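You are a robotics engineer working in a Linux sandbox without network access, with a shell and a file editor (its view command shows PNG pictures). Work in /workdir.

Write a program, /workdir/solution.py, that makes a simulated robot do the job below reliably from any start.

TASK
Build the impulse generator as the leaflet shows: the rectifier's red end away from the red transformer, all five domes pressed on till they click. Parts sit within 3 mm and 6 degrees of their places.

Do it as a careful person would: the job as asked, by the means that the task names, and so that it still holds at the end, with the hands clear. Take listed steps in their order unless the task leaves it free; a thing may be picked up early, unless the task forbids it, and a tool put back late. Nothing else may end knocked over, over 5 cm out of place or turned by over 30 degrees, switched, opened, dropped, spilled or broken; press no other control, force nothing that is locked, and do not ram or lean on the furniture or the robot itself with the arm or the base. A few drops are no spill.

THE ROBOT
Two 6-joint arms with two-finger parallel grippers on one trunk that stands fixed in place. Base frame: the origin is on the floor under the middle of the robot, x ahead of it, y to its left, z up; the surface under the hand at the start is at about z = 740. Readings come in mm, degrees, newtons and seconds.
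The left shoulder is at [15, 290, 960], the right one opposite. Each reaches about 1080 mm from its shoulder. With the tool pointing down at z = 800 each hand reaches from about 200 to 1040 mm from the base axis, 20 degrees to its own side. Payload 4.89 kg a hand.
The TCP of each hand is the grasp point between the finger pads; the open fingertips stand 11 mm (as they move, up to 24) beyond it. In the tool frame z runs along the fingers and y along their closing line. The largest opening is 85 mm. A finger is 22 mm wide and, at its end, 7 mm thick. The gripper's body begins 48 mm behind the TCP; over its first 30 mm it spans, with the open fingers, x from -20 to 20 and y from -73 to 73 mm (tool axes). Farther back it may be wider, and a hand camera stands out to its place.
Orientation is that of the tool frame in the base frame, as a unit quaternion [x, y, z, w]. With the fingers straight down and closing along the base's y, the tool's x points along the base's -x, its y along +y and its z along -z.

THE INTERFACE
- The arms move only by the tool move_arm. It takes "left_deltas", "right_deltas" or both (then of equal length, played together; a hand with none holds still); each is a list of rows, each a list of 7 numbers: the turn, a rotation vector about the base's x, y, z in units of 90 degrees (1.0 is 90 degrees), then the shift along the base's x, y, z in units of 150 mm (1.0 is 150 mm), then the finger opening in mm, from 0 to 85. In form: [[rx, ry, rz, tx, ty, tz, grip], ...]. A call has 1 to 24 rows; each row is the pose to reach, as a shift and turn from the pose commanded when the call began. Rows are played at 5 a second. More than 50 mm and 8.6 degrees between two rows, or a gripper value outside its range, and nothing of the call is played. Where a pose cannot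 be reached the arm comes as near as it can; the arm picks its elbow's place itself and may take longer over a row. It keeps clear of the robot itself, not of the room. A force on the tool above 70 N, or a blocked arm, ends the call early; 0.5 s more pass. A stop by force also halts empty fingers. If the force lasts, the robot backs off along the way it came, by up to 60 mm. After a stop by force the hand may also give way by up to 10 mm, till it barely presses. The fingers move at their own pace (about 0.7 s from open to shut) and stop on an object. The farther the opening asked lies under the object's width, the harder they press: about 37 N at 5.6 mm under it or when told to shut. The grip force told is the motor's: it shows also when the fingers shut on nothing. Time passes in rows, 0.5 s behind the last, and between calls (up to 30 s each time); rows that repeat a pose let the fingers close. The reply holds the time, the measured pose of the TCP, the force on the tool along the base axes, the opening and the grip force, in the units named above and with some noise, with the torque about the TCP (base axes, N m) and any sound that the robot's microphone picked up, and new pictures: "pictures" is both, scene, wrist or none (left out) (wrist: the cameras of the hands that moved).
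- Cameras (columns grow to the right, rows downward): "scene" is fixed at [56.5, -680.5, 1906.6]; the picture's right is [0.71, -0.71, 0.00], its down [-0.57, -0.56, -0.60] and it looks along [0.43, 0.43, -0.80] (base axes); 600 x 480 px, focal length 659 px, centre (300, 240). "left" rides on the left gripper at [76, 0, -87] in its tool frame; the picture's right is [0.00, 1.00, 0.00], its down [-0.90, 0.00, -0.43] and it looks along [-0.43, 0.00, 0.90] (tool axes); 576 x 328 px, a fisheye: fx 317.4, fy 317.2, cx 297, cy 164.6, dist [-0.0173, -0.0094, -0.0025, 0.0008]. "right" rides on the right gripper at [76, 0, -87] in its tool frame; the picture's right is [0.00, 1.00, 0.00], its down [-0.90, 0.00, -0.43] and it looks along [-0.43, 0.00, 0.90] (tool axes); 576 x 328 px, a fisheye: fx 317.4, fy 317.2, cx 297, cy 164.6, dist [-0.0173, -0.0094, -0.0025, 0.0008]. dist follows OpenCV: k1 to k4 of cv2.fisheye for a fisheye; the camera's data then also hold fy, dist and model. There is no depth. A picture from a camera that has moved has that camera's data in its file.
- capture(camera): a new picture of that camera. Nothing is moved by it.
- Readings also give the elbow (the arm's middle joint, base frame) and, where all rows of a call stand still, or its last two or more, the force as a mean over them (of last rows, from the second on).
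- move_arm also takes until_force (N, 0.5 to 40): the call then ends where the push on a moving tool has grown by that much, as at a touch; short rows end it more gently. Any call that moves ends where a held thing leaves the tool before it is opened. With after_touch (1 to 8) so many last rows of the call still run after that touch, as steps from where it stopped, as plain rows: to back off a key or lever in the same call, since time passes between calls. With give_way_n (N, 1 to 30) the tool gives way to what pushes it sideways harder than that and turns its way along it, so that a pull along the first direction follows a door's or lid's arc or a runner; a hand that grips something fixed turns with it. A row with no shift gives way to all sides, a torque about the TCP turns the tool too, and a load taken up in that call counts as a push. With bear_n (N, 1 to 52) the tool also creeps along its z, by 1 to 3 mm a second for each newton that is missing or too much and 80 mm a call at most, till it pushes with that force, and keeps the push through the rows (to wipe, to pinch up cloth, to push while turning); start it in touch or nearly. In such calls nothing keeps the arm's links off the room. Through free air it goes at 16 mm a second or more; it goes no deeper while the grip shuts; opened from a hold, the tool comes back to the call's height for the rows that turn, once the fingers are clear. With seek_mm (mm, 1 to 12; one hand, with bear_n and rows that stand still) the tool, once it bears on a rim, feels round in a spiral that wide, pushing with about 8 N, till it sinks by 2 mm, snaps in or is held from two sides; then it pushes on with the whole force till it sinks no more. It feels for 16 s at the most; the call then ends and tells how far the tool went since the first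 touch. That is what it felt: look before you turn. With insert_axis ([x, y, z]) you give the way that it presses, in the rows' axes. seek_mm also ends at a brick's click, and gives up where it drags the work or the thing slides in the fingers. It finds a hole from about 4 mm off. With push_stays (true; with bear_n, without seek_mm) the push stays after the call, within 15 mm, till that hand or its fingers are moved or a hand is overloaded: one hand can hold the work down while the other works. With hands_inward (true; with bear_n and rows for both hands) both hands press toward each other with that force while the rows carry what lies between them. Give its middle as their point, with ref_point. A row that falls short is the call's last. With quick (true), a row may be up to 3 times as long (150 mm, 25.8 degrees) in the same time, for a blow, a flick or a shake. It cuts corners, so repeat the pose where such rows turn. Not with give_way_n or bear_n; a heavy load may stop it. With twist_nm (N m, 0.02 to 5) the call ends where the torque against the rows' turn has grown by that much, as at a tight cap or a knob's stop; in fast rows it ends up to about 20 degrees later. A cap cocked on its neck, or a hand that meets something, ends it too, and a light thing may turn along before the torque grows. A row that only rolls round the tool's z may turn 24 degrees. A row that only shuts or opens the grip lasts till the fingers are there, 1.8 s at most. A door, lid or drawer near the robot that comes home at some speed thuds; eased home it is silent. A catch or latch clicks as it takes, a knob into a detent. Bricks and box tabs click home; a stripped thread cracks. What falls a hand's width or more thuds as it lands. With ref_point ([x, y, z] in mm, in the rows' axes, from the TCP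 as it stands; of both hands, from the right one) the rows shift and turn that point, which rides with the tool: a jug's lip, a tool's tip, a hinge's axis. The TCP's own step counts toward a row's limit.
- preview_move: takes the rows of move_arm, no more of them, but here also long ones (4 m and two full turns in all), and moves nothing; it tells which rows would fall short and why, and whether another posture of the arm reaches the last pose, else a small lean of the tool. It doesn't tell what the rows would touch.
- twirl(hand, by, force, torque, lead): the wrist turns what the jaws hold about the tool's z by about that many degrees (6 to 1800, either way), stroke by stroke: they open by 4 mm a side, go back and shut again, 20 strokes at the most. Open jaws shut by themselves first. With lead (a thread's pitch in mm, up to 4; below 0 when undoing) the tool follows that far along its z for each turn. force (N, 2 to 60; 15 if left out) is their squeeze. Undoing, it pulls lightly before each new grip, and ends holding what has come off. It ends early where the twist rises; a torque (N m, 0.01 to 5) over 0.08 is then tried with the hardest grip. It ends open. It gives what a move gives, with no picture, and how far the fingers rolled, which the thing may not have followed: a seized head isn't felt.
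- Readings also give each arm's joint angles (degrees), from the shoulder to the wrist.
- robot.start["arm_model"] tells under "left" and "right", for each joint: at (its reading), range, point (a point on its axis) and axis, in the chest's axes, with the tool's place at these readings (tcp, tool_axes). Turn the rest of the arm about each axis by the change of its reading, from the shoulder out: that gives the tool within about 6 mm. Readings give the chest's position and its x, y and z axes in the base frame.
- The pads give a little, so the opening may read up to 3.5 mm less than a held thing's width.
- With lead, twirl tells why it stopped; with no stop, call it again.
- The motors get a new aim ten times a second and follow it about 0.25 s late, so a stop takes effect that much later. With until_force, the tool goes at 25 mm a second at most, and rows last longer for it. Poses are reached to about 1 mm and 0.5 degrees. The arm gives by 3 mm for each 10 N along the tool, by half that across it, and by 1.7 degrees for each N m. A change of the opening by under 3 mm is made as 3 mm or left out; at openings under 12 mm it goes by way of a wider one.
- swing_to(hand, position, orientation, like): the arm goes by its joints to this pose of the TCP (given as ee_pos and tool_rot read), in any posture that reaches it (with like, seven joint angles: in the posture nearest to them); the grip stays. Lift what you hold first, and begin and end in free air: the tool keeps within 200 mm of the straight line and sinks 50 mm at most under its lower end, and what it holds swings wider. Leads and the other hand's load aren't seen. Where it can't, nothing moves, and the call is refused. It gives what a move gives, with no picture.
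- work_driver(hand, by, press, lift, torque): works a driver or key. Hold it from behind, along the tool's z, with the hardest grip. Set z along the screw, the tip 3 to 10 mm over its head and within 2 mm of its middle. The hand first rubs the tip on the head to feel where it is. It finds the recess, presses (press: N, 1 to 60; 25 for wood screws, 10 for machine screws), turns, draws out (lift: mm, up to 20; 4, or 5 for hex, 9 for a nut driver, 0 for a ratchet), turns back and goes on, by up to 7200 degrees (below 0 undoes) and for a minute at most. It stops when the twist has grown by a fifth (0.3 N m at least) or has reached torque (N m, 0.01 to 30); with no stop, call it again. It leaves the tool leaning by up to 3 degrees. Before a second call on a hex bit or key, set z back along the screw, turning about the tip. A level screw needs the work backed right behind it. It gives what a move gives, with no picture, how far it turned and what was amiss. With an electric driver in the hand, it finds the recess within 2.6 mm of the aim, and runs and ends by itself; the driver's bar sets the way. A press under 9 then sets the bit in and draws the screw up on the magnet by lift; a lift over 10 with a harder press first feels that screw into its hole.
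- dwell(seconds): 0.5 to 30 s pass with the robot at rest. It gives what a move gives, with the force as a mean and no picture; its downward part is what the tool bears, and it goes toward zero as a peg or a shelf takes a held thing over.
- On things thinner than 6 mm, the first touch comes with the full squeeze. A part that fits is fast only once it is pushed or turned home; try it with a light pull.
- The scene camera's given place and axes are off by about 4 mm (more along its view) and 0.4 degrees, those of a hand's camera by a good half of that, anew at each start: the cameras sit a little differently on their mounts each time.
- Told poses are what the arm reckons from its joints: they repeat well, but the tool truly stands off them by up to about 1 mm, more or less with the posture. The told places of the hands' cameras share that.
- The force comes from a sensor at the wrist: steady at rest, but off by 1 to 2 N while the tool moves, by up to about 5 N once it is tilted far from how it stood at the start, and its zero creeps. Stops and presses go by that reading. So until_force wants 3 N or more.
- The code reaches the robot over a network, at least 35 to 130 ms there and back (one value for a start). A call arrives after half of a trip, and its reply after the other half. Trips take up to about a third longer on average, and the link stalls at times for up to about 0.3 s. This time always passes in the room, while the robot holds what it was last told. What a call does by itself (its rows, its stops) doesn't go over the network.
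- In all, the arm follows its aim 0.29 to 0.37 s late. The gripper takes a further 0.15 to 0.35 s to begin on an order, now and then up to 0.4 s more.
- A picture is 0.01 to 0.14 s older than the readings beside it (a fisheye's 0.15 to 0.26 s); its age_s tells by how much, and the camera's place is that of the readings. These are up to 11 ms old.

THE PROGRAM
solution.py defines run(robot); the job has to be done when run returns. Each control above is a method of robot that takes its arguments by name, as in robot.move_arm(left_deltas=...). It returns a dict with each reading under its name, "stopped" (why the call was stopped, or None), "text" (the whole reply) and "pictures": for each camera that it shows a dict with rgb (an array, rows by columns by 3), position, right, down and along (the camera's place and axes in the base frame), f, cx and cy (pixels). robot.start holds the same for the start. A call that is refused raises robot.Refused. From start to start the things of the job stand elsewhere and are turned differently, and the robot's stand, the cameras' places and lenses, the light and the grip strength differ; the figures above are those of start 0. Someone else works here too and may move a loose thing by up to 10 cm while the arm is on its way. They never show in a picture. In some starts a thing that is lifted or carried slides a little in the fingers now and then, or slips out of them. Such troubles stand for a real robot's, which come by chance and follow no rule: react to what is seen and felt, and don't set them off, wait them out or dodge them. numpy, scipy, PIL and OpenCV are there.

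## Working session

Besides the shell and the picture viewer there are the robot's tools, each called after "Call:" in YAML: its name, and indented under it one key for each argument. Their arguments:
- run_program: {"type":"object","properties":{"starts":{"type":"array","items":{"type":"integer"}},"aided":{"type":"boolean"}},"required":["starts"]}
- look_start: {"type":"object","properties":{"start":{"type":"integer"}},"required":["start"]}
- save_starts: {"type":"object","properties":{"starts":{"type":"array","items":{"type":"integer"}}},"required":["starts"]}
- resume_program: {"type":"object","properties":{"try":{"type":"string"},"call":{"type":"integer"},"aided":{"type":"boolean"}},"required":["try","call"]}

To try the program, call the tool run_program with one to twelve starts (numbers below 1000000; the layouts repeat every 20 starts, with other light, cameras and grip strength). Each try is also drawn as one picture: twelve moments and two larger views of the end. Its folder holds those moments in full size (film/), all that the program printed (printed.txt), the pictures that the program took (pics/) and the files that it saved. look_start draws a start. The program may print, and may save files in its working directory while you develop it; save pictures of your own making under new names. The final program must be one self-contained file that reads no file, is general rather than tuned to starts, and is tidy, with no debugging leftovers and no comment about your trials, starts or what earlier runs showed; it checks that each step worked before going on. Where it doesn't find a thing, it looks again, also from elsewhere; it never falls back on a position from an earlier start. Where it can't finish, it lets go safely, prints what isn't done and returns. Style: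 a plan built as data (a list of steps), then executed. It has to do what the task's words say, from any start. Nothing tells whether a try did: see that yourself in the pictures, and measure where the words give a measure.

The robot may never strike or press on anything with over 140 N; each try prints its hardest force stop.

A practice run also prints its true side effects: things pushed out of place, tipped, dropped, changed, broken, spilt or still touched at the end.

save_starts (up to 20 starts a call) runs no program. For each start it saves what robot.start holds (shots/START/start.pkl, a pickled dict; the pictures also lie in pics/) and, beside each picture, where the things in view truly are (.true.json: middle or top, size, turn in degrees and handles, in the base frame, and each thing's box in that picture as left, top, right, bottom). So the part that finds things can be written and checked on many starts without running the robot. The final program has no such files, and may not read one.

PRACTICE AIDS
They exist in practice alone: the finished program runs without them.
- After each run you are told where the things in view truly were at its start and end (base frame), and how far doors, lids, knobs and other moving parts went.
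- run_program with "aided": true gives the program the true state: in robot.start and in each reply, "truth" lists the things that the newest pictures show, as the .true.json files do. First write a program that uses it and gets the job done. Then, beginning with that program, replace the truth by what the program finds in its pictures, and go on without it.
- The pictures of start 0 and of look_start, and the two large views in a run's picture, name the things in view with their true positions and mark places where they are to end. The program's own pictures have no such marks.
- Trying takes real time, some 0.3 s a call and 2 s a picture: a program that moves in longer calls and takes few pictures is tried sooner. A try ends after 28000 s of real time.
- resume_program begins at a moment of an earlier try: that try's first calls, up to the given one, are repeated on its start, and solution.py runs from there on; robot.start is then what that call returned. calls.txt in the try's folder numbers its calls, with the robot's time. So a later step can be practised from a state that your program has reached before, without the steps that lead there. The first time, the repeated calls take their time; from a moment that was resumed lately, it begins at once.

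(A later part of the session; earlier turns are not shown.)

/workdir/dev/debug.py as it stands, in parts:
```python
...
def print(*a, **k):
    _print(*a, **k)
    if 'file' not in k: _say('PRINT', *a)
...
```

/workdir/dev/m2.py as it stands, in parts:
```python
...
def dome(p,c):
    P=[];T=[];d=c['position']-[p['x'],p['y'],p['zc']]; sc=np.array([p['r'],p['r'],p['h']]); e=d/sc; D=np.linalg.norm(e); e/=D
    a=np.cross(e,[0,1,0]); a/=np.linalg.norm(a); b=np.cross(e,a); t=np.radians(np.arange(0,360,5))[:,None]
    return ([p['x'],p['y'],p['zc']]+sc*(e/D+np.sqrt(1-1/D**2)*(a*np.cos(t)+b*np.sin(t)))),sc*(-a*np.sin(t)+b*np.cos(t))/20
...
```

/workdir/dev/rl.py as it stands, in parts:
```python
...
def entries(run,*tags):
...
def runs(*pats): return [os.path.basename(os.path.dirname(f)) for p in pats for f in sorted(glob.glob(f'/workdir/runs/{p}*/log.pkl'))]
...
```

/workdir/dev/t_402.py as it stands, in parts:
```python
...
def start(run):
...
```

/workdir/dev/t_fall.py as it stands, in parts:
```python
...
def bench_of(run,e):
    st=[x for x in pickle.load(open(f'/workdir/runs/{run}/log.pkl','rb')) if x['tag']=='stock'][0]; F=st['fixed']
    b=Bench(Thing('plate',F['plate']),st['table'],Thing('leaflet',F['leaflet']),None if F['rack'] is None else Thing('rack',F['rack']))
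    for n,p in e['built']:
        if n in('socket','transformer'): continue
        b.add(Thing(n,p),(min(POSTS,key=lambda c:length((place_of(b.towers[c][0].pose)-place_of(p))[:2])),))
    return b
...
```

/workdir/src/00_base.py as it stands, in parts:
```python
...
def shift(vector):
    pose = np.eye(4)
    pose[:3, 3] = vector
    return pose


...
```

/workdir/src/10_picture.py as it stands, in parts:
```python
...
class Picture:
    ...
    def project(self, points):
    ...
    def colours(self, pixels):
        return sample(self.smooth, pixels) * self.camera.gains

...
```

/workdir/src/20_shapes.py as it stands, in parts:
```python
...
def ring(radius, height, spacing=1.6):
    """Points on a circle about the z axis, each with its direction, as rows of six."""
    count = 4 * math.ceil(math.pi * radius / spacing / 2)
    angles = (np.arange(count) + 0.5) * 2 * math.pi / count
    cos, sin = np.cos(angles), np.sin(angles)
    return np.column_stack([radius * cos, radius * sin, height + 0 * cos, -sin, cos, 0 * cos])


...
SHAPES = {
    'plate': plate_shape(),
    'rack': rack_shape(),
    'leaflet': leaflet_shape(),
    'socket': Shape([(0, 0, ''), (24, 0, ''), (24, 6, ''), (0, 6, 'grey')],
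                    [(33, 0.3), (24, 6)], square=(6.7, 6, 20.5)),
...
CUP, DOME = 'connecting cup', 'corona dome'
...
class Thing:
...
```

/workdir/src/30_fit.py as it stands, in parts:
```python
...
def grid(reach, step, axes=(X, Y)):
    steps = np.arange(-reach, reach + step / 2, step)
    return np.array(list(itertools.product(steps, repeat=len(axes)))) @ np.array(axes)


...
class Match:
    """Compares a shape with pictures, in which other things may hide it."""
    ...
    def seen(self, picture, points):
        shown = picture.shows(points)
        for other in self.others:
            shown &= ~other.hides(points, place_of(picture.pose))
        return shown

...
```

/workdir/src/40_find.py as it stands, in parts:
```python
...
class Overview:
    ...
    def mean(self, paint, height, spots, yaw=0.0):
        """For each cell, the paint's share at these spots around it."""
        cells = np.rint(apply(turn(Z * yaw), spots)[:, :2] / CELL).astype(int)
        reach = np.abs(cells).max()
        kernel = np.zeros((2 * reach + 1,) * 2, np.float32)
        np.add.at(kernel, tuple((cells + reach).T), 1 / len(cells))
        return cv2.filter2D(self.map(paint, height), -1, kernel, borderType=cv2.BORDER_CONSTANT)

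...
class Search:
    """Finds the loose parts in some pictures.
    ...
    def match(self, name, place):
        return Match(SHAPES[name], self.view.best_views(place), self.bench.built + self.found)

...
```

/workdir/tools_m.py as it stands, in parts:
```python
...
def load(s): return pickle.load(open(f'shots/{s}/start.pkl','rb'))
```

```bash
cd /workdir; cat src/10_picture.py; cat dev/debug.py; cat dev/t_new2.py | head -40; grep -l "corona dome.*left the tool" runs/02[3-8]*/printed.txt; ls runs | wc -l; ls runs/023_*/ | head -40
```

```text
# ------------------------------------------------------------------ pictures

TABLE_TINT = np.exp([-0.40, 0.0, -0.18])    # the table's red, green and blue in white light
PAINTS = {                                  # ranges of hue, saturation and value
    'table': ((125, 175), (0.19, 0.55), (12, 300)),
    'grey': ((0, 360), (-1, 0.17), (45, 300)),
    'black': ((0, 360), (-1, 0.2), (-9, 105)),
    'yellow': ((35, 64), (0.45, 2), (45, 300)),
    'brass': ((30, 62), (0.19, 0.68), (45, 300)),
    'pale brass': ((22, 64), (0.12, 0.6), (60, 300)),
    'glass': ((0, 360), (-1, 0.24), (55, 300)),
    'blue': ((195, 240), (0.35, 2), (25, 300)),
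    'red': ((-20, 9), (0.4, 2), (35, 300)),
    'brown': ((-25, 20), (0.13, 0.75), (15, 190)),
    'orange': ((10, 27), (0.45, 2), (60, 300)),
    'green': ((120, 143), (0.38, 2), (35, 300)),
    'wood': ((20, 42), (0.33, 0.75), (35, 300)),
}


class Camera:
    """What is learnt about a hand's camera: its mount's error and its colour cast."""

    def __init__(self):
        self.mount = np.zeros(6)
        self.gains = np.ones(3, np.float32)

    def balance(self, pictures):
        pixels = np.concatenate([p.smooth[::3, ::3].reshape(-1, 3) for p in pictures]) + 4
        tint = pixels / pixels[:, 1:2]
        table = ((tint[:, 0] > 0.55) & (tint[:, 0] < 0.83) & (tint[:, 2] > 0.68)
                 & (tint[:, 2] < 0.95) & (pixels[:, 1] > 40) & (pixels[:, 1] < 170))
        if table.any():
            self.gains = (TABLE_TINT / np.median(tint[table], axis=0)).astype(np.float32)


class Picture:
    """A fisheye picture from a hand, with the tool's pose and opening at that time."""

    def __init__(self, data, camera, tool, opening):
        self.data, self.camera, self.tool, self.opening = data, camera, tool, opening
        self.paints = {}
        self.smooth = cv2.GaussianBlur(data['rgb'].astype(np.float32), (0, 0), 0.7)
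        left, _, right = np.linalg.svd(np.array([data['right'], data['down'], data['along']]).T)
        self.told = shift(data['position'])
        self.told[:3, :3] = left @ right

    @property
    def pose(self):
        return self.told @ nudge(self.camera.mount)

    def project(self, points):
        data = self.data
        x, y, z = np.moveaxis(apply(inverse(self.pose), points), -1, 0)
        radius = np.hypot(x, y) + 1e-9
        angle = np.arctan2(radius, z)
        scale = angle * np.polyval([*data['dist'][::-1], 1], angle * angle) / radius
        return np.stack([data['cx'] + data['f'] * scale * x,
                         data['cy'] + data['fy'] * scale * y], -1)

    def shows(self, points, pixels=None):
        """Which points lie inside the picture and not behind the fingers."""
        pixels = self.project(points) if pixels is None else pixels
        inside = ((pixels > 4) & (pixels < np.array(self.smooth.shape[1::-1]) - 5)).all(-1)
        gripper = Gripper(self.tool, self.opening)
        inside[inside] = ~gripper.hides(points[inside], place_of(self.pose))
        return inside

    def colours(self, pixels):
        return sample(self.smooth, pixels) * self.camera.gains

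    @cached_property
    def grain(self):
        """At each pixel, the edge's direction (its angle doubled), whatever its contrast."""
        dx, dy = (cv2.Sobel(self.smooth, -1, k, 1 - k, scale=1 / 8) for k in (1, 0))
        xx, xy, yy = (dx * dx).sum(2), (dx * dy).sum(2), (dy * dy).sum(2)
        return np.dstack([xx - yy, 2 * xy]) / (xx + yy + 6.0 ** 2)[..., None]

    def covered(self, things):
        """Which pixels these things take up."""
        mask = np.zeros(self.smooth.shape[:2], np.uint8)
        for thing in things:
            cv2.fillConvexPoly(mask, cv2.convexHull(np.int32(self.project(thing.hull))), 1)
        return mask > 0

    def paint(self, name):
        """For each pixel, how well it fits this paint (0 to 255); 'edges' counts as one."""
        if name == 'edges':
            return (255 * length(self.grain)).astype(np.uint8)
        if name not in self.paints:
            hue, saturation, value = cv2.split(
                cv2.cvtColor(self.smooth * self.camera.gains + 4, cv2.COLOR_RGB2HSV))
            (hue_from, hue_to), (pale, deep), (dark, bright) = PAINTS[name]
            middle, half = (hue_from + hue_to) / 2, (hue_to - hue_from) / 2
            glare = np.clip((self.smooth.max(-1) - 238) / 12, 0, 1)     # it pales and shifts a hue
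            inside = [(half + 12 * glare - np.abs(wrap(hue - middle))) / 6 + (half == 180),
                      (saturation - pale * (1 - 0.4 * glare)) / 0.07, (deep - saturation) / 0.07,
                      (value - dark) / 16, (bright - value) / 16]
            self.paints[name] = (255 * np.clip(np.min(inside, axis=0) + 0.5, 0, 1)).astype(np.uint8)
        return self.paints[name]


def sample(image, pixels):
    """The image's values at these places, between its pixels too."""
    grid = pixels.reshape(-1, pixels.shape[-2], 2).astype(np.float32)
    values = cv2.remap(image, grid, None, cv2.INTER_LINEAR, borderMode=cv2.BORDER_REPLICATE)
    return values.reshape(pixels.shape[:-1] + image.shape[2:])




# ================= development only
import pickle, time, traceback
_S = dict(robot=None, truth={}, log=[], calls=0, t=0.0, pics=0, ims=[])
_out = open('log.txt', 'w')
def _say(*a):
    print(f"[{_S['calls']} {_S['t']:.0f}s]", *a, file=_out, flush=True)
_print = print
def print(*a, **k):
    _print(*a, **k)
    if 'file' not in k: _say('PRINT', *a)
class _Robot:
    def __init__(s, r): s.r = r; s.start = r.start; s.Refused = r.Refused
    def __getattr__(s, name):
        def call(**k):
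            rep = getattr(s.r, name)(**k); _S['calls'] += 1; _S['t'] = rep.get('time_s', _S['t'])
            t = rep.get('truth')
            if t: _S['truth'] = t['things'] if isinstance(t, dict) else t
            txt = rep['text']
            odd = [l for l in txt.splitlines() if l.startswith('heard') or 'out of reach' in l]
            if odd or (rep.get('stopped') and 'until_force' not in k): _say('   !', rep.get('stopped'), *odd)
            if rep.get('stopped') and 'until_force' in k and 'grown' not in str(rep.get('stopped')) and _S.get('st') != str(rep['stopped'])[:12]:
                _S['st'] = str(rep['stopped'])[:12]; _say('   stop text:', rep['stopped'])
            return rep
        return call
def _err(name, pose):
    c = [t for t in _S['truth'] if t['name'] == name]
    if not c: return ''
    m = apply(pose, SHAPES[name].middle); t = min(c, key=lambda t: length(m - t['centre']))
    yaw = wrap(heading(pose[:3, 2]) - t['yaw'], 180) if name in STICKS else wrap(heading(pose[:3, 0]) - t['yaw'], 90) * (name != DOME)
    tilt = math.degrees(math.asin(abs(pose[2, 2]))) if name in STICKS else math.degrees(math.acos(min(1, pose[2, 2])))
    return f"err {(m - t['centre']).round(1)} yaw {yaw:.1f} tilt {tilt:.1f}/{t['tilt']}"
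def _crop(pic, things, text, half=130, sc=1.5):
    u0 = pic.project(np.mean([t.middle for t in things], 0)); M = np.array([[sc, 0, sc * (half - u0[0])], [0, sc, sc * (half - u0[1])]])
    im = cv2.warpAffine(np.ascontiguousarray(pic.data['rgb'][..., ::-1]), M, (int(2 * half * sc),) * 2, flags=cv2.INTER_CUBIC)
    for k, t in enumerate(things):
        for _, c in Match(t.shape, [pic], [o for o in things if o is not t and o.name != 'socket']).curves(t.pose):
            for u in pic.project(apply(t.pose, c[:, :3])):
                q = np.round((u - u0 + half) * sc).astype(int)
                if 0 <= q.min() and q.max() < len(im): im[q[1], q[0]] = (255, 0, 255) if k == 0 else (0, 0, 255)
    cv2.putText(im, f"{_S['calls']} {text}", (3, 12), 0, .42, (0, 255, 255), 1)
    cv2.imwrite(f"ov_{_S['calls']:04d}_{text.split()[0]}.jpg", im, [1, 92])
def _keep(tag, pics, **k):
    _S['log'].append(dict(tag=tag, call=_S['calls'], truth=_S['truth'], pics=[dict(n=p.n, side=p.side, data={a: b for a, b in p.data.items() if a != 'rgb'}, tool=p.tool, opening=p.opening, mount=p.camera.mount.copy(), gains=p.camera.gains) for p in pics], **k))
def _wrap(cls, name):
    def deco(f):
        old = getattr(cls, name)
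        setattr(cls, name, lambda *a, **k: f(old, *a, **k))
    return deco
def _tp(tool):
    yaw, off = yaw_and_swing(tool); return f"{place_of(tool).round(1)} yaw {yaw:.0f} off {length(off):.0f}"
@_wrap(Hand, 'look')
def _(old, h, *g):
    p = old(h, *g); p.n = _S['calls']; p.side = h.side; return p
@_wrap(Hand, 'feel')
def _(old, h, goal, force, step):
    r = old(h, goal, force, step)
    if r: _say(f"   touch {(place_of(h.tool) - place_of(goal)).round(1)} from goal, F {h.reading('wrist_force')} open {h.opening}")
    return r
@_wrap(Builder, 'take_stock')
def _(old, b, pics, known=None):
    t0 = time.process_time(); old(b, pics, known)
    _keep('stock', pics, known=known and [(t.name, t.pose) for t in known], loose=[(t.name, t.pose) for t in b.bench.loose], built=[(t.name, t.pose) for t in b.bench.built], fixed={k: getattr(b.bench, k) and getattr(b.bench, k).pose for k in ('plate', 'leaflet', 'rack')}, table=b.bench.table, clutter=np.packbits(b.bench.clutter.solid))
    _say(f"stock {len(b.bench.loose)}/{b.bench.wanted.total()} cpu {time.process_time() - t0:.0f} plate {place_of(b.bench.plate.pose).round(1)}", [(t.name[:5], *t.middle.round().astype(int).tolist()) for t in b.bench.loose])
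@_wrap(Builder, 'look_closely')
def _(old, b, t, pics):
    before = t.pose
    try: old(b, t, pics)
    finally:
        _keep('close', pics, name=t.name, before=before, pose=t.pose)
        _say(f"  close {t.name} {t.middle.round(1)} moved {length(place_of(t.pose) - place_of(before)):.1f} like {b.bench.match(t, pics).likeness(t.pose):.2f}", _err(t.name, t.pose))
        _crop(pics[-1], [t], 'close ' + t.name, *((130, 1.5) if t.fallen else (65, 3)))
@_wrap(Builder, 'pick')
def _(old, b, t, goals):
    h = old(b, t, goals)
    _say(f"  picked {t.name} by {h.side} {_tp(h.tool)} open {h.opening} hold {place_of(h.hold).round(1)}" if h else f"  no grip for {t.name}")
    return h
@_wrap(Builder, 'check_hold')
def _(old, b, h, pic):
    before = h.hold
    try: return old(b, h, pic)
    finally:
        d = h.hold @ inverse(before); now = pic.tool @ h.hold; m = Match(h.load.shape, [pic])
        _keep('hold', [pic], name=h.load.name, before=before, hold=h.hold)
        _say(f"  hold {h.load.name} shift {(apply(h.hold, h.load.shape.middle) - apply(before, h.load.shape.middle)).round(1)} turn {rotation_vector(d).round(1)} like {m.likeness(now):.2f} open {h.opening}", _err(h.load.name, now), '| before', _err(h.load.name, pic.tool @ before))
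        _S['pic'] = pic
        _crop(pic, [Thing(h.load.name, now)], 'hold ' + h.load.name)
@_wrap(Builder, 'lower')
def _(old, b, h, tool, leeway, **k):
    r = old(b, h, tool, leeway, **k); _say(f"  lower {h.load.name} -> {r} at {_tp(tool)} part {apply(tool @ h.hold, h.load.shape.middle).round(1)}"); return r
@_wrap(Builder, 'sits')
def _(old, b, step, pics):
    bases = b.bench.bases(step.posts); seat = seat_on(step.part, bases); r = old(b, step, pics)
    t = (b.bench.bridges[step.posts] if step.part in STICKS else b.bench.towers[step.posts[0]][-1]) if r else Thing(step.part, seat)
    _keep('sits', pics, name=step.part, seat=seat, pose=t.pose, ok=r, bases=[(x.name, x.pose) for x in bases], built=[(x.name, x.pose) for x in b.bench.built])
    _say(f"  sits {r} off seat {(place_of(t.pose) - place_of(seat)).round(1)} like {Match(t.shape, pics).likeness(t.pose):.2f}", _err(t.name, t.pose))
    _crop(pics[-1], [t], 'sits ' + t.name, 100, 2); return r
@_wrap(Builder, 'carry_out')
def _(old, b, step):
    _say('STEP', step, f'cpu {time.process_time():.0f}'); return old(b, step)
_run = run
def run(robot):
    try: _run(_Robot(robot))
    except Exception: print(traceback.format_exc()[-1500:])
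    finally:
        _say('END', f'cpu {time.process_time():.0f}'); pickle.dump(_S['log'], open('log.pkl', 'wb')); _print('calls', _S['calls'], 'time', _S['t'])
import os, random
_N = int(os.getcwd().rsplit('start', 1)[1]) if 'start' in os.getcwd() and os.getcwd().rsplit('start', 1)[1].isdigit() else -1
_say('start', _N, os.getcwd())
def _drop(b, h, goal, rng):
    """carry toward goal and open the fingers on the way"""
    up = at_height(h.aim, CRUISE); h.move(up)
    n = max(3, math.ceil(length(place_of(goal) - place_of(up)) / 45)); k = rng.randrange(1, n)
    goal = shift(place_of(goal) - place_of(up)) @ up
    rows = [[0, 0, 0, *((place_of(goal) - place_of(up)) * (i + 1) / n / 150), h.grip if i < k - 2 else 60] for i in range(n)]
    h.reply = h.robot.move_arm(**{f'{h.side}_deltas': np.array(rows, float).tolist()}); h.aim = h.tool; h.grip = 60.
    h.set_grip(60); _say('NOTE dropped', h.load.name); h.load = None
@_wrap(Builder, 'hand_over')
def _(old, b, h, pitch):
    _say(f'NOTE hand_over {h.load.name} from {h.side} pitch {pitch:.0f}'); r = old(b, h, pitch); _say('NOTE taken over'); return r
def _topple(b, t, rng):
    """let a part fall from a leaning hand over a free place"""
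    goals = b.bench.parking(t); h = b.pick(t, goals)
    if not h: return
    tool = b.plan_release(h, goals).tool; h.move(*b.route(h, at_height(tool, CRUISE)))
    yaw = h.wrist(tool)[1] + rng.uniform(-40, 40)
    h.move(tool_pose((*place_of(tool)[:2], TABLE + (90 if t.name in COLUMNS else 125)), yaw, -40 if t.name in COLUMNS else -65), rest=2)
    h.set_grip(70); t.pose = shift((*place_of(h.tool @ h.hold)[:2], TABLE)); b.bench.loose.append(Thing('tail resistor', t.pose)); h.load = None; _say('NOTE dropped', t.name); h.move(at_height(tool, CRUISE))
if 1000 <= _N < 2000:
    def _run(robot):
        b = Builder(robot); b.set_up(); rng = random.Random(_N)
        for name in (CUP, DOME, CUP, DOME):
            try: _topple(b, rng.choice([t for t in b.bench.loose if t.name == name]), rng)
            except Setback as x: _say('NOTE', x); break
        b.bench.loose = [t for t in b.bench.loose if t.name != 'tail resistor'] + [t for t in b.bench.loose if t.name == 'tail resistor'][:1]
        for _ in range(3):
            try:
                b.free_hands(); b.take_stock(b.sweep(), b.bench.loose); fallen = [t for t in b.bench.loose if t.fallen]
                _say('NOTE fallen', [(t.name, _err(t.name, t.pose)) for t in fallen])
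                if not fallen: break
                for t in fallen: b.move_aside(t)
            except Setback as x: print(x)
        b.withdraw()
if 2000 <= _N < 3000:
    _rng = random.Random(_N); _S['drops'] = set(_rng.sample(range(18), 3)); _S['fetches'] = 0
    @_wrap(Builder, 'fetch')
    def _(old, b, name, goals):
        h = old(b, name, goals); _S['fetches'] += 1
        if _S['fetches'] - 1 in _S['drops']:
            way = b.route(h, b.viewpoint(h, b.plan_release(h, goals).tool)); k = _rng.randrange(1, len(way))
            h.move(*way[:k + 1])
            g = h.grip; h.grip = g + 14; h.move(h.aim, *way[k + 1:k + 4], rest=2); h.set_grip(g); _say('NOTE dropped', name, k, len(way), (place_of(h.aim @ h.hold) - Z * TABLE).round()); raise Setback('injected drop')
        return h
from rl import *
from topv import topview
class R: pass
def bench_of(e):
    F=e['fixed']; B=Bench(Thing('plate',F['plate']),e['table'],Thing('leaflet',F['leaflet']),Thing('rack',F['rack']))
    for n,p in e['built']:
        if n in('socket','transformer'): continue
        if n in STICKS: B.add(Thing(n,p),min(TRACKS,key=lambda t:length((apply(F['plate'],(post(t[0])+post(t[1]))/2)-place_of(p))[:2])))
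        else: B.add(Thing(n,p),(min(POSTS,key=lambda c:length((place_of(B.towers[c][0].pose)-place_of(p))[:2])),))
    return B
if __name__=='__main__':
  ims=[]
  for run,k in (('017_start112',0),('017_start119',1),('017_start109',2),('017_start109',3),('017_start110',1)):
    for i,e in enumerate(entries(run,'stock')):
        if i==0: first=e
        if i==k: break
    B=bench_of(e); B.clutter.carve(first['pics']); pics=e['pics'][:12] if k else e['pics']; B.clutter.carve(pics); t0=time.process_time()
    S=Search(pics,B); S.look_again([Thing(*x) for x in (e['known'] or e['loose'])]); S.accept(.72); B.loose=S.found
    new=[(round(m,2),t.name[:5],t.middle.round().tolist()) for m,t in sorted(S.trials,key=lambda x:-x[0]) if not any(length(t.middle-Thing(*x).middle)<5 for x in (e['known'] or e['loose']))]
    print(run,k,len(B.clutter.hull),dict(S.missing),'%.0fs'%(time.process_time()-t0),new[:4])
    r=R(); r.start=pickle.load(open('/workdir/shots/0/start.pkl','rb')); b=Builder(r); b.bench=B
    for h in b.hands: h.aim=h.home
    for t in B.loose:
        if t.middle[1]>B.table[1,1]:
            c=choose_grip(b.hands,t,B.room([t]),[(0.,p) for p in alike(CUP,seat_on(CUP,B.bases(['yellow'])))]); print('   grip',t.middle.round(),c.cost,c.hand and (c.opening,yaw_and_swing(c.tool)))
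    c=B.clutter.hull; im=topview(pics[:12],10,.6); q=lambda x,y:(int((700-y)*.6),int((1110-x)*.6))
    for x,y,z in c[np.argsort(c[:,2])]: cv2.circle(im,q(x,y),1,tuple(int(k) for k in cv2.applyColorMap(np.uint8([[(z-740)*1.45]]),cv2.COLORMAP_JET)[0,0]),-1)
    ims.append(im[:,:260])
  sheet(ims,5)
runs/023_start308/printed.txt
runs/023_start311/printed.txt
runs/023_start312/printed.txt
runs/025_start413/printed.txt
runs/026_start416/printed.txt
runs/027_start420/printed.txt
runs/027_start424/printed.txt
runs/028_start430/printed.txt
runs/028_start432/printed.txt
156
runs/023_start303/:
calls.txt
film
film.png
log.pkl
log.txt
ov_0047_close.jpg
ov_0054_hold.jpg
ov_0066_close.jpg
ov_0075_hold.jpg
ov_0085_close.jpg
ov_0092_hold.jpg
ov_0100_sits.jpg
ov_0102_close.jpg
ov_0110_hold.jpg
ov_0118_sits.jpg
ov_0120_close.jpg
ov_0127_hold.jpg
ov_0135_sits.jpg
ov_0138_close.jpg
ov_0145_hold.jpg
ov_0153_sits.jpg
ov_0156_close.jpg
ov_0163_hold.jpg
ov_0171_sits.jpg
ov_0173_close.jpg
ov_0180_hold.jpg
ov_0188_sits.jpg
ov_0190_close.jpg
ov_0197_hold.jpg
ov_0205_sits.jpg
ov_0208_close.jpg
ov_0216_hold.jpg
ov_0224_sits.jpg
ov_0227_close.jpg
ov_0235_hold.jpg
ov_0243_sits.jpg
ov_0248_close.jpg
ov_0256_hold.jpg
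ov_0264_sits.jpg
```

```bash
cd /workdir/dev; cat rl.py; grep -l "NOTE hand_over corona" ../runs/*/log.txt; df -h /workdir | tail -1; for r in ../runs/0[12]*; do n=$(ls $r/pics 2>/dev/null | wc -l); [ $n -gt 10 ] && echo -n "$(basename $r):$n "; done; echo; python - <<'E'
import glob,json,os
for r in sorted(glob.glob('/workdir/runs/02[3-8]*')):
    hi=[]
    for f in glob.glob(r+'/pics/*.json'):
        if 'true' in f or 'scene' in f or '/000_' in f: continue
        d=json.load(open(f))
        if d['position'][2]>1250: hi.append(os.path.basename(f)[:-5])
    if hi: print(os.path.basename(r),sorted(hi))
E
```

```text
from common import *
def files(run):
    caps=[int(l.split()[0]) for l in open(f'/workdir/runs/{run}/calls.txt') if l.split()[-1]=='capture']
    fs=sorted((f for f in glob.glob(f'/workdir/runs/{run}/pics/*.png') if '/000_' not in f),key=lambda f:int(os.path.basename(f).split('_')[0]))
    return dict(zip(caps,fs))
def entries(run,*tags):
    F=files(run)
    for e in pickle.load(open(f'/workdir/runs/{run}/log.pkl','rb')):
        if tags and e['tag'] not in tags: continue
        ps=[]
        for p in e['pics']:
            c=Camera(); c.mount=p['mount']; c.gains=p['gains']
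            ps.append(Picture(dict(p['data'],rgb=np.ascontiguousarray(cv2.imread(F[p['n']])[...,::-1])),c,p['tool'],p['opening']))
        e['pics']=ps; e['run']=run; yield e
def runs(*pats): return [os.path.basename(os.path.dirname(f)) for p in pats for f in sorted(glob.glob(f'/workdir/runs/{p}*/log.pkl'))]
def truth_of(e,name,pose,tol=15):
    c=[t for t in e['truth'] if t['name']==name]; m=apply(pose,SHAPES[name].middle)
    t=min(c,key=lambda t:length(m-t['centre'])) if c else None
    return t if t and length(m-t['centre'])<tol else None
../runs/012_start1008/log.txt
../runs/014_start1012/log.txt
../runs/014_start1016/log.txt
../runs/019_start206/log.txt
../runs/021_start317/log.txt
../runs/022_start310/log.txt
/dev/vda        252G  4.2G   78G   6% /
023_start303:186 023_start308:272 023_start309:232 023_start311:388 023_start312:604 023_start313:222 023_start314:260 023_start316:176 024_start400:180 024_start401:254 024_start402:322 024_start403:282 024_start404:184 024_start405:188 025_start406:220 025_start407:218 025_start408:238 025_start409:186 025_start410:220 025_start411:246 025_start412:506 025_start413:258 026_start412:312 026_start414:256 026_start415:210 026_start416:318 026_start417:212 026_start418:260 026_start419:224 026_start422:220 027_start420:250 027_start421:242 027_start423:944 027_start424:254 027_start425:190 027_start426:184 027_start427:184 027_start428:212 028_start423:228 028_start429:240 028_start430:254 028_start431:214 028_start432:584 028_start433:180 
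023_start311 ['392_right', '394_right']
023_start313 ['169_right', '171_right']
024_start403 ['251_left', '253_left']
026_start412 ['390_right', '392_right']
026_start416 ['224_right', '226_right']
028_start432 ['645_left', '647_left']
```

```bash
cd /workdir/dev; python - <<'E'
import glob,cv2,os,numpy as np
rows=[]
for r,n in (('023_start311',392),('023_start313',169),('024_start403',251),('026_start412',390),('026_start416',224)):
    fs=sorted((f for f in glob.glob(f'/workdir/runs/{r}/pics/*.png') if '/000_' not in f),key=lambda f:int(os.path.basename(f).split('_')[0]))
    ns=[int(os.path.basename(f).split('_')[0]) for f in fs]; i=ns.index(n)
    col=[]
    for k in (i-3,i-2):
        im=cv2.resize(cv2.imread(fs[k])[70:210,227:367],None,fx=1.5,fy=1.5); cv2.putText(im,f'{r[-3:]} {ns[k]}',(3,14),0,.5,(0,255,255)); col.append(im)
    rows.append(np.vstack(col))
col=[cv2.resize(cv2.imread(f'/workdir/runs/028_start432/pics/{n}_left.png')[105:175,262:332],None,fx=3,fy=3,interpolation=cv2.INTER_CUBIC) for n in (676,678)]
rows.append(np.vstack(col))
cv2.imwrite('/workdir/pics/m.png',np.hstack(rows))
E
```

```text
(no output)
```

View /workdir/pics/m.png

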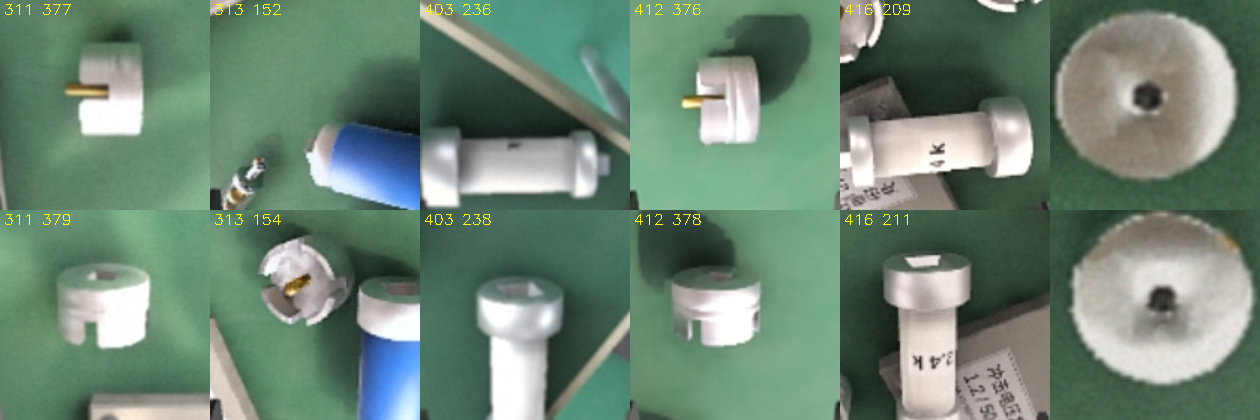

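```bash
cd /workdir/dev; for r in 012_start1008 014_start1012 014_start1016 019_start206 021_start317 022_start310; do grep -B6 "NOTE hand_over corona" ../runs/$r/log.txt | grep "close corona" | sed "s/^/$r /"; ls ../runs/$r/ov_*close.jpg 2>/dev/null | wc -l; done; echo; grep -h "close corona" ../runs/0{1[2-9],2[0-3]}*/log.txt | grep -v "tilt 0.0/0" | grep tilt | head -40
```

```text
012_start1008 [115 322s]   close corona dome [506.9  63.2 751.5] moved 0.4 like 0.92 err [  0.9 393.2  -0.5] yaw -0.0 tilt 178.2/0
7
014_start1012 [168 484s]   close corona dome [ 710.1 -411.3  750.9] moved 0.6 like 0.87 err [ 0.1  0.7 -2.1] yaw 0.0 tilt 177.2/175
6
014_start1016 [128 342s]   close corona dome [454.5  86.7 751.5] moved 0.5 like 0.95 err [ 1.5 -0.3 -0.5] yaw 0.0 tilt 174.7/180
8
019_start206 [565 1340s]   close corona dome [ 534.5 -171.1  750.5] moved 0.9 like 0.91 err [-160.5  -76.1 -132.5] yaw 0.0 tilt 172.9/0
019_start206 [627 1476s]   close corona dome [ 850.9 -185.4  751.3] moved 1.9 like 0.79 err [ 155.9  -90.4 -131.7] yaw -0.0 tilt 177.8/0
019_start206 [632 1491s]   close corona dome [ 851.1 -184.8  750.7] moved 1.4 like 0.83 err [ 156.1  -89.8 -132.3] yaw -0.0 tilt 171.8/0
27
021_start317 [526 1306s]   close corona dome [ 683.  -261.6  760.5] moved 5.2 like 0.68 err [  43.  -116.6 -122.5] yaw -0.0 tilt 147.3/0
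021_start317 [659 1724s]   close corona dome [ 683.2 -263.1  758.3] moved 2.8 like 0.69 err [  43.2 -118.1 -124.7] yaw 0.0 tilt 149.9/0
24
022_start310 [662 1580s]   close corona dome [386.7 151.8 751.9] moved 0.8 like 0.94 err [ 1.7 -1.2 -0.1] yaw 0.0 tilt 172.7/180
022_start310 [733 1807s]   close corona dome [365.3 -17.4 752. ] moved 1.0 like 0.91 err [ 1.3 -0.4  0. ] yaw 0.0 tilt 177.5/180
27

[115 322s]   close corona dome [506.9  63.2 751.5] moved 0.4 like 0.92 err [  0.9 393.2  -0.5] yaw -0.0 tilt 178.2/0
[127 354s]   close corona dome [ 425.6 -257.6 1262.6] moved 2.0 like 0.86 err [-80.4  72.4 510.6] yaw -0.0 tilt 26.8/0
[168 484s]   close corona dome [ 710.1 -411.3  750.9] moved 0.6 like 0.87 err [ 0.1  0.7 -2.1] yaw 0.0 tilt 177.2/175
[181 520s]   close corona dome [ 425.9  257.8 1255.2] moved 1.3 like 0.88 err [-0.1  0.8  1.2] yaw -0.0 tilt 31.3/30
[128 342s]   close corona dome [454.5  86.7 751.5] moved 0.5 like 0.95 err [ 1.5 -0.3 -0.5] yaw 0.0 tilt 174.7/180
[140 374s]   close corona dome [ 426.6 -258.5 1256.5] moved 0.3 like 0.88 err [-0.4 -0.5  1.5] yaw -0.0 tilt 33.1/33
[565 1340s]   close corona dome [ 534.5 -171.1  750.5] moved 0.9 like 0.91 err [-160.5  -76.1 -132.5] yaw 0.0 tilt 172.9/0
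[577 1371s]   close corona dome [ 425.5 -258.5 1255.2] moved 1.6 like 0.88 err [-269.5 -163.5  372.2] yaw -0.0 tilt 34.8/0
[627 1476s]   close corona dome [ 850.9 -185.4  751.3] moved 1.9 like 0.79 err [ 155.9  -90.4 -131.7] yaw -0.0 tilt 177.8/0
[632 1491s]   close corona dome [ 851.1 -184.8  750.7] moved 1.4 like 0.83 err [ 156.1  -89.8 -132.3] yaw -0.0 tilt 171.8/0
[646 1528s]   close corona dome [ 426.6  262.7 1262.7] moved 4.1 like 0.85 err [-268.4  147.7  379.7] yaw -0.0 tilt 30.3/0
[526 1306s]   close corona dome [ 683.  -261.6  760.5] moved 5.2 like 0.68 err [  43.  -116.6 -122.5] yaw -0.0 tilt 147.3/0
[659 1724s]   close corona dome [ 683.2 -263.1  758.3] moved 2.8 like 0.69 err [  43.2 -118.1 -124.7] yaw 0.0 tilt 149.9/0
[674 1771s]   close corona dome [ 424.2  259.9 1261.5] moved 2.3 like 0.73 err [-320.8  194.9  378.5] yaw -0.0 tilt 14.3/0
[662 1580s]   close corona dome [386.7 151.8 751.9] moved 0.8 like 0.94 err [ 1.7 -1.2 -0.1] yaw 0.0 tilt 172.7/180
[675 1618s]   close corona dome [ 427.6 -257.4 1258.4] moved 1.6 like 0.87 err [ 0.6 -0.4  1.4] yaw -0.0 tilt 27.6/24
[733 1807s]   close corona dome [365.3 -17.4 752. ] moved 1.0 like 0.91 err [ 1.3 -0.4  0. ] yaw 0.0 tilt 177.5/180
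[746 1844s]   close corona dome [ 426.9 -258.4 1258.2] moved 2.4 like 0.84 err [-0.1 -0.4  3.2] yaw -0.0 tilt 29.9/29
```

```bash
cd /workdir/dev; python - <<'E'
import cv2,numpy as np
ims=[]
for r,n in (('012_start1008',115),('014_start1012',168),('014_start1016',128),('019_start206',565),('019_start206',627),('021_start317',526),('021_start317',659),('021_start317',674),('022_start310',662),('022_start310',733)):
    im=cv2.imread(f'/workdir/runs/{r}/ov_{n:04d}_close.jpg'); h=len(im)//2
    im=cv2.resize(im[h-62:h+62,h-62:h+62],None,fx=2,fy=2); cv2.putText(im,f'{r[-4:]} {n}',(3,14),0,.5,(0,255,255)); ims.append(im)
cv2.imwrite('/workdir/pics/m.png',np.vstack([np.hstack(ims[:5]),np.hstack(ims[5:])]))
E
```

```text
(no output)
```

View /workdir/pics/m.png

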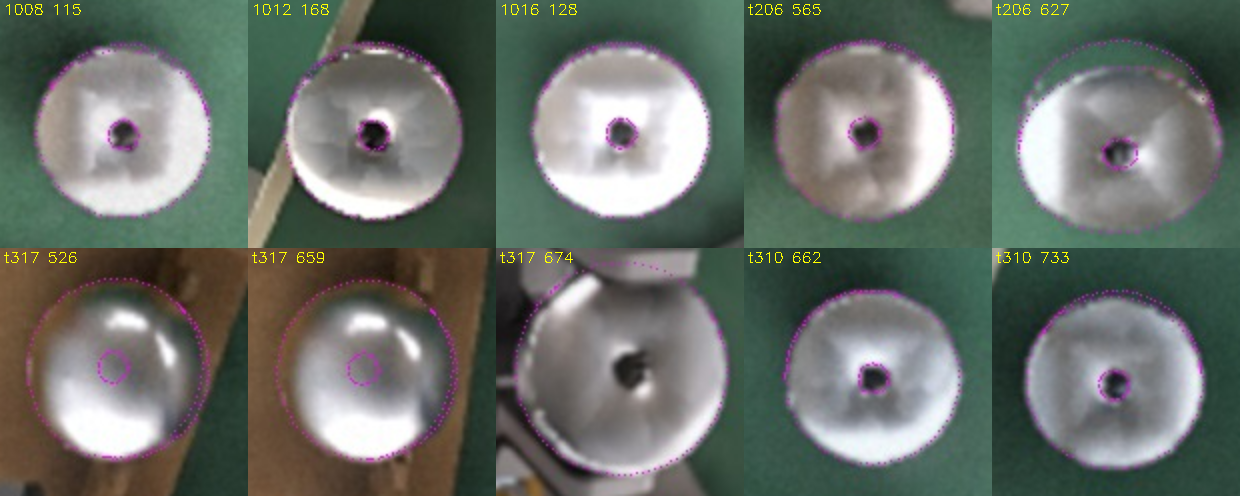

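```bash
cd /workdir/dev; cat > t_hole.py <<'E'
from t_402 import *
def holes(dome, match):
    centre = dome.middle + Z * 12
    spots = centre + grid(10, 1)[:, None]; out=[]
    for p in match.pictures:
        if match.seen(p, centre + ring(17,0,6)[:,:3]).all():
            inner, outer = (p.colours(p.project(spots + ring(r, 0)[:, :3])).mean(2) for r in (1.2, 7))
            out.append((1 - inner.mean(1) / (outer.min(1)+1)).max())
    return np.round(out,2)
if __name__=='__main__':
    A=[]
    for run in runs('023'):
        for e in entries(run,'close'):
            if e['name']==DOME: A.append(holes(Thing(DOME,e['pose']),Match(SHAPES[DOME],e['pics'])))
        print(run,[a.tolist() for a in A]); A=[]
        e=next(entries(run,'stock')); B=bench_of(e); S=Search(e['pics'],B)
        print('  sweep',[holes(Thing(n,p),S.match(n,Thing(n,p).middle)).tolist() for n,p in e['loose'] if n==DOME])
    b,B,P,fs,mk=start('028_start432'); N={int(os.path.basename(f).split('_')[0]):f for f in fs}
    for ns,mid in (((608,610),(625.5,-155,749.5)),((630,632),(540,-252,752)),((674,676,678),(624.2,262.2,752)),((674,676,678),(623.3,268,751.5)),((527,529,531,535,539),(621.5,-153.8,755))):
        ps=[mk(N[n]) for n in ns]
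        for p in ps: p.opening=60
        print(ns,holes(Thing(DOME,shift(np.array(mid)-12*Z)),Match(SHAPES[DOME],ps)))
E
python t_hole.py
```

```text
023_start303 [[0.10999999940395355, 0.10000000149011612], [0.09000000357627869, 0.10000000149011612], [0.14000000059604645, 0.1599999964237213], [0.09000000357627869, 0.17000000178813934], [0.07000000029802322, 0.07999999821186066]]
  sweep [[0.019999999552965164, -0.009999999776482582], [0.05000000074505806, 0.03999999910593033], [-0.03999999910593033, -0.019999999552965164, 0.05999999865889549], [0.05000000074505806, -0.009999999776482582, 0.019999999552965164], [0.03999999910593033, 0.05999999865889549, 0.05000000074505806, -0.019999999552965164, 0.07999999821186066, 0.0]]
023_start308 [[0.07999999821186066, 0.09000000357627869], [0.07999999821186066, 0.11999999731779099], [0.05000000074505806, 0.019999999552965164], [0.05999999865889549, 0.11999999731779099], [0.12999999523162842, 0.09000000357627869], [0.05999999865889549, 0.03999999910593033]]
  sweep [[0.07000000029802322, -0.07999999821186066], [0.019999999552965164, 0.03999999910593033, 0.019999999552965164, 0.019999999552965164, -0.03999999910593033], [0.07000000029802322, 0.03999999910593033, 0.05000000074505806, 0.03999999910593033, -0.019999999552965164], [0.029999999329447746, 0.03999999910593033, 0.029999999329447746, -0.029999999329447746, 0.019999999552965164, -0.07000000029802322], [-0.07000000029802322, -0.09000000357627869, 0.05999999865889549]]
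023_start309 [[0.10999999940395355, 0.14000000059604645], [0.10999999940395355, 0.12999999523162842], [0.12999999523162842, 0.11999999731779099], [0.07000000029802322, -0.009999999776482582], [0.10000000149011612, 0.05000000074505806]]
  sweep [[0.03999999910593033, 0.05999999865889549, 0.03999999910593033], [-0.009999999776482582, 0.009999999776482582, 0.03999999910593033, -0.05999999865889549, 0.03999999910593033, 0.009999999776482582], [-0.03999999910593033, 0.029999999329447746, -0.0, 0.05000000074505806, -0.029999999329447746], [-0.15000000596046448, -0.07999999821186066], [-0.03999999910593033, 0.0, -0.0, -0.0, -0.05999999865889549]]
023_start311 [[0.03999999910593033, 0.05000000074505806], [0.05999999865889549, 0.10999999940395355], [0.09000000357627869, 0.03999999910593033], [0.10999999940395355, 0.03999999910593033], [0.05999999865889549, -0.0], [0.05999999865889549, 0.07000000029802322], [0.05000000074505806, 0.10000000149011612], [0.10999999940395355, 0.029999999329447746]]
  sweep [[-0.029999999329447746, -0.009999999776482582, 0.05000000074505806], [0.09000000357627869, 0.10999999940395355, -0.12999999523162842, -0.019999999552965164], [-0.009999999776482582, -0.03999999910593033, -0.029999999329447746, -0.0], [-0.009999999776482582, 0.029999999329447746, -0.07999999821186066, 0.029999999329447746, -0.07000000029802322], [-0.07999999821186066, 0.0, 0.029999999329447746, -0.03999999910593033, -0.07999999821186066]]
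023_start312 [[0.07999999821186066, 0.07000000029802322], [0.07999999821186066, 0.12999999523162842], [0.09000000357627869, 0.07000000029802322], [0.019999999552965164, 0.10000000149011612], [0.019999999552965164, 0.0], [-0.029999999329447746, 0.2800000011920929], [0.12999999523162842, 0.07000000029802322]]
  sweep [[-0.05000000074505806, -0.07000000029802322, 0.029999999329447746], [0.03999999910593033, -0.009999999776482582, -0.019999999552965164], [0.019999999552965164, 0.009999999776482582, 0.029999999329447746, -0.03999999910593033, 0.07999999821186066], [-0.009999999776482582, 0.029999999329447746, 0.20000000298023224, -0.009999999776482582, 0.07000000029802322], [0.009999999776482582, 0.09000000357627869, 0.09000000357627869, 0.019999999552965164, -0.0]]
023_start313 [[0.20000000298023224, 0.15000000596046448], [0.15000000596046448, 0.10999999940395355], [0.07000000029802322, 0.15000000596046448], [0.1599999964237213, 0.09000000357627869], [0.0, 0.10999999940395355]]
  sweep [[0.009999999776482582, 0.009999999776482582, 0.029999999329447746, 0.03999999910593033, -0.03999999910593033], [0.019999999552965164, 0.03999999910593033, -0.10999999940395355, -0.12999999523162842], [0.07999999821186066, 0.019999999552965164, 0.029999999329447746, -0.05999999865889549, -0.019999999552965164], [0.029999999329447746, -0.12999999523162842, 0.05999999865889549], [-0.029999999329447746, -0.07000000029802322, -0.05000000074505806]]
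023_start314 [[0.05000000074505806, 0.07999999821186066], [0.05000000074505806, 0.05000000074505806], [0.05000000074505806, 0.10000000149011612], [0.10999999940395355, 0.10999999940395355], [0.12999999523162842, 0.0]]
  sweep [[-0.03999999910593033, 0.0, 0.09000000357627869, -0.009999999776482582, -0.07999999821186066, 0.05000000074505806], [0.0, 0.07000000029802322, 0.029999999329447746, 0.009999999776482582, 0.05999999865889549, -0.0], [-0.17000000178813934, -0.20000000298023224], [-0.05999999865889549, 0.029999999329447746, -0.03999999910593033, -0.009999999776482582], [0.029999999329447746, -0.009999999776482582, -0.18000000715255737, -0.009999999776482582]]
023_start316 [[0.07999999821186066, 0.05000000074505806], [0.10999999940395355, 0.07000000029802322], [0.12999999523162842, 0.07999999821186066], [0.10000000149011612, 0.05000000074505806], [0.09000000357627869, 0.15000000596046448]]
  sweep [[0.029999999329447746, -0.029999999329447746, 0.029999999329447746, 0.029999999329447746], [0.07000000029802322, 0.03999999910593033, 0.0], [0.03999999910593033, 0.05999999865889549, -0.14000000059604645], [0.03999999910593033, 0.029999999329447746, 0.05999999865889549, 0.009999999776482582, 0.07000000029802322], [0.019999999552965164, 0.029999999329447746]]
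(608, 610) [0.09 0.12]
(630, 632) [0.14 0.17]
(674, 676, 678) [0.54 0.57 0.58]
(674, 676, 678) [0.53 0.57 0.58]
(527, 529, 531, 535, 539) [0.04 0.08 0.1 ]
```

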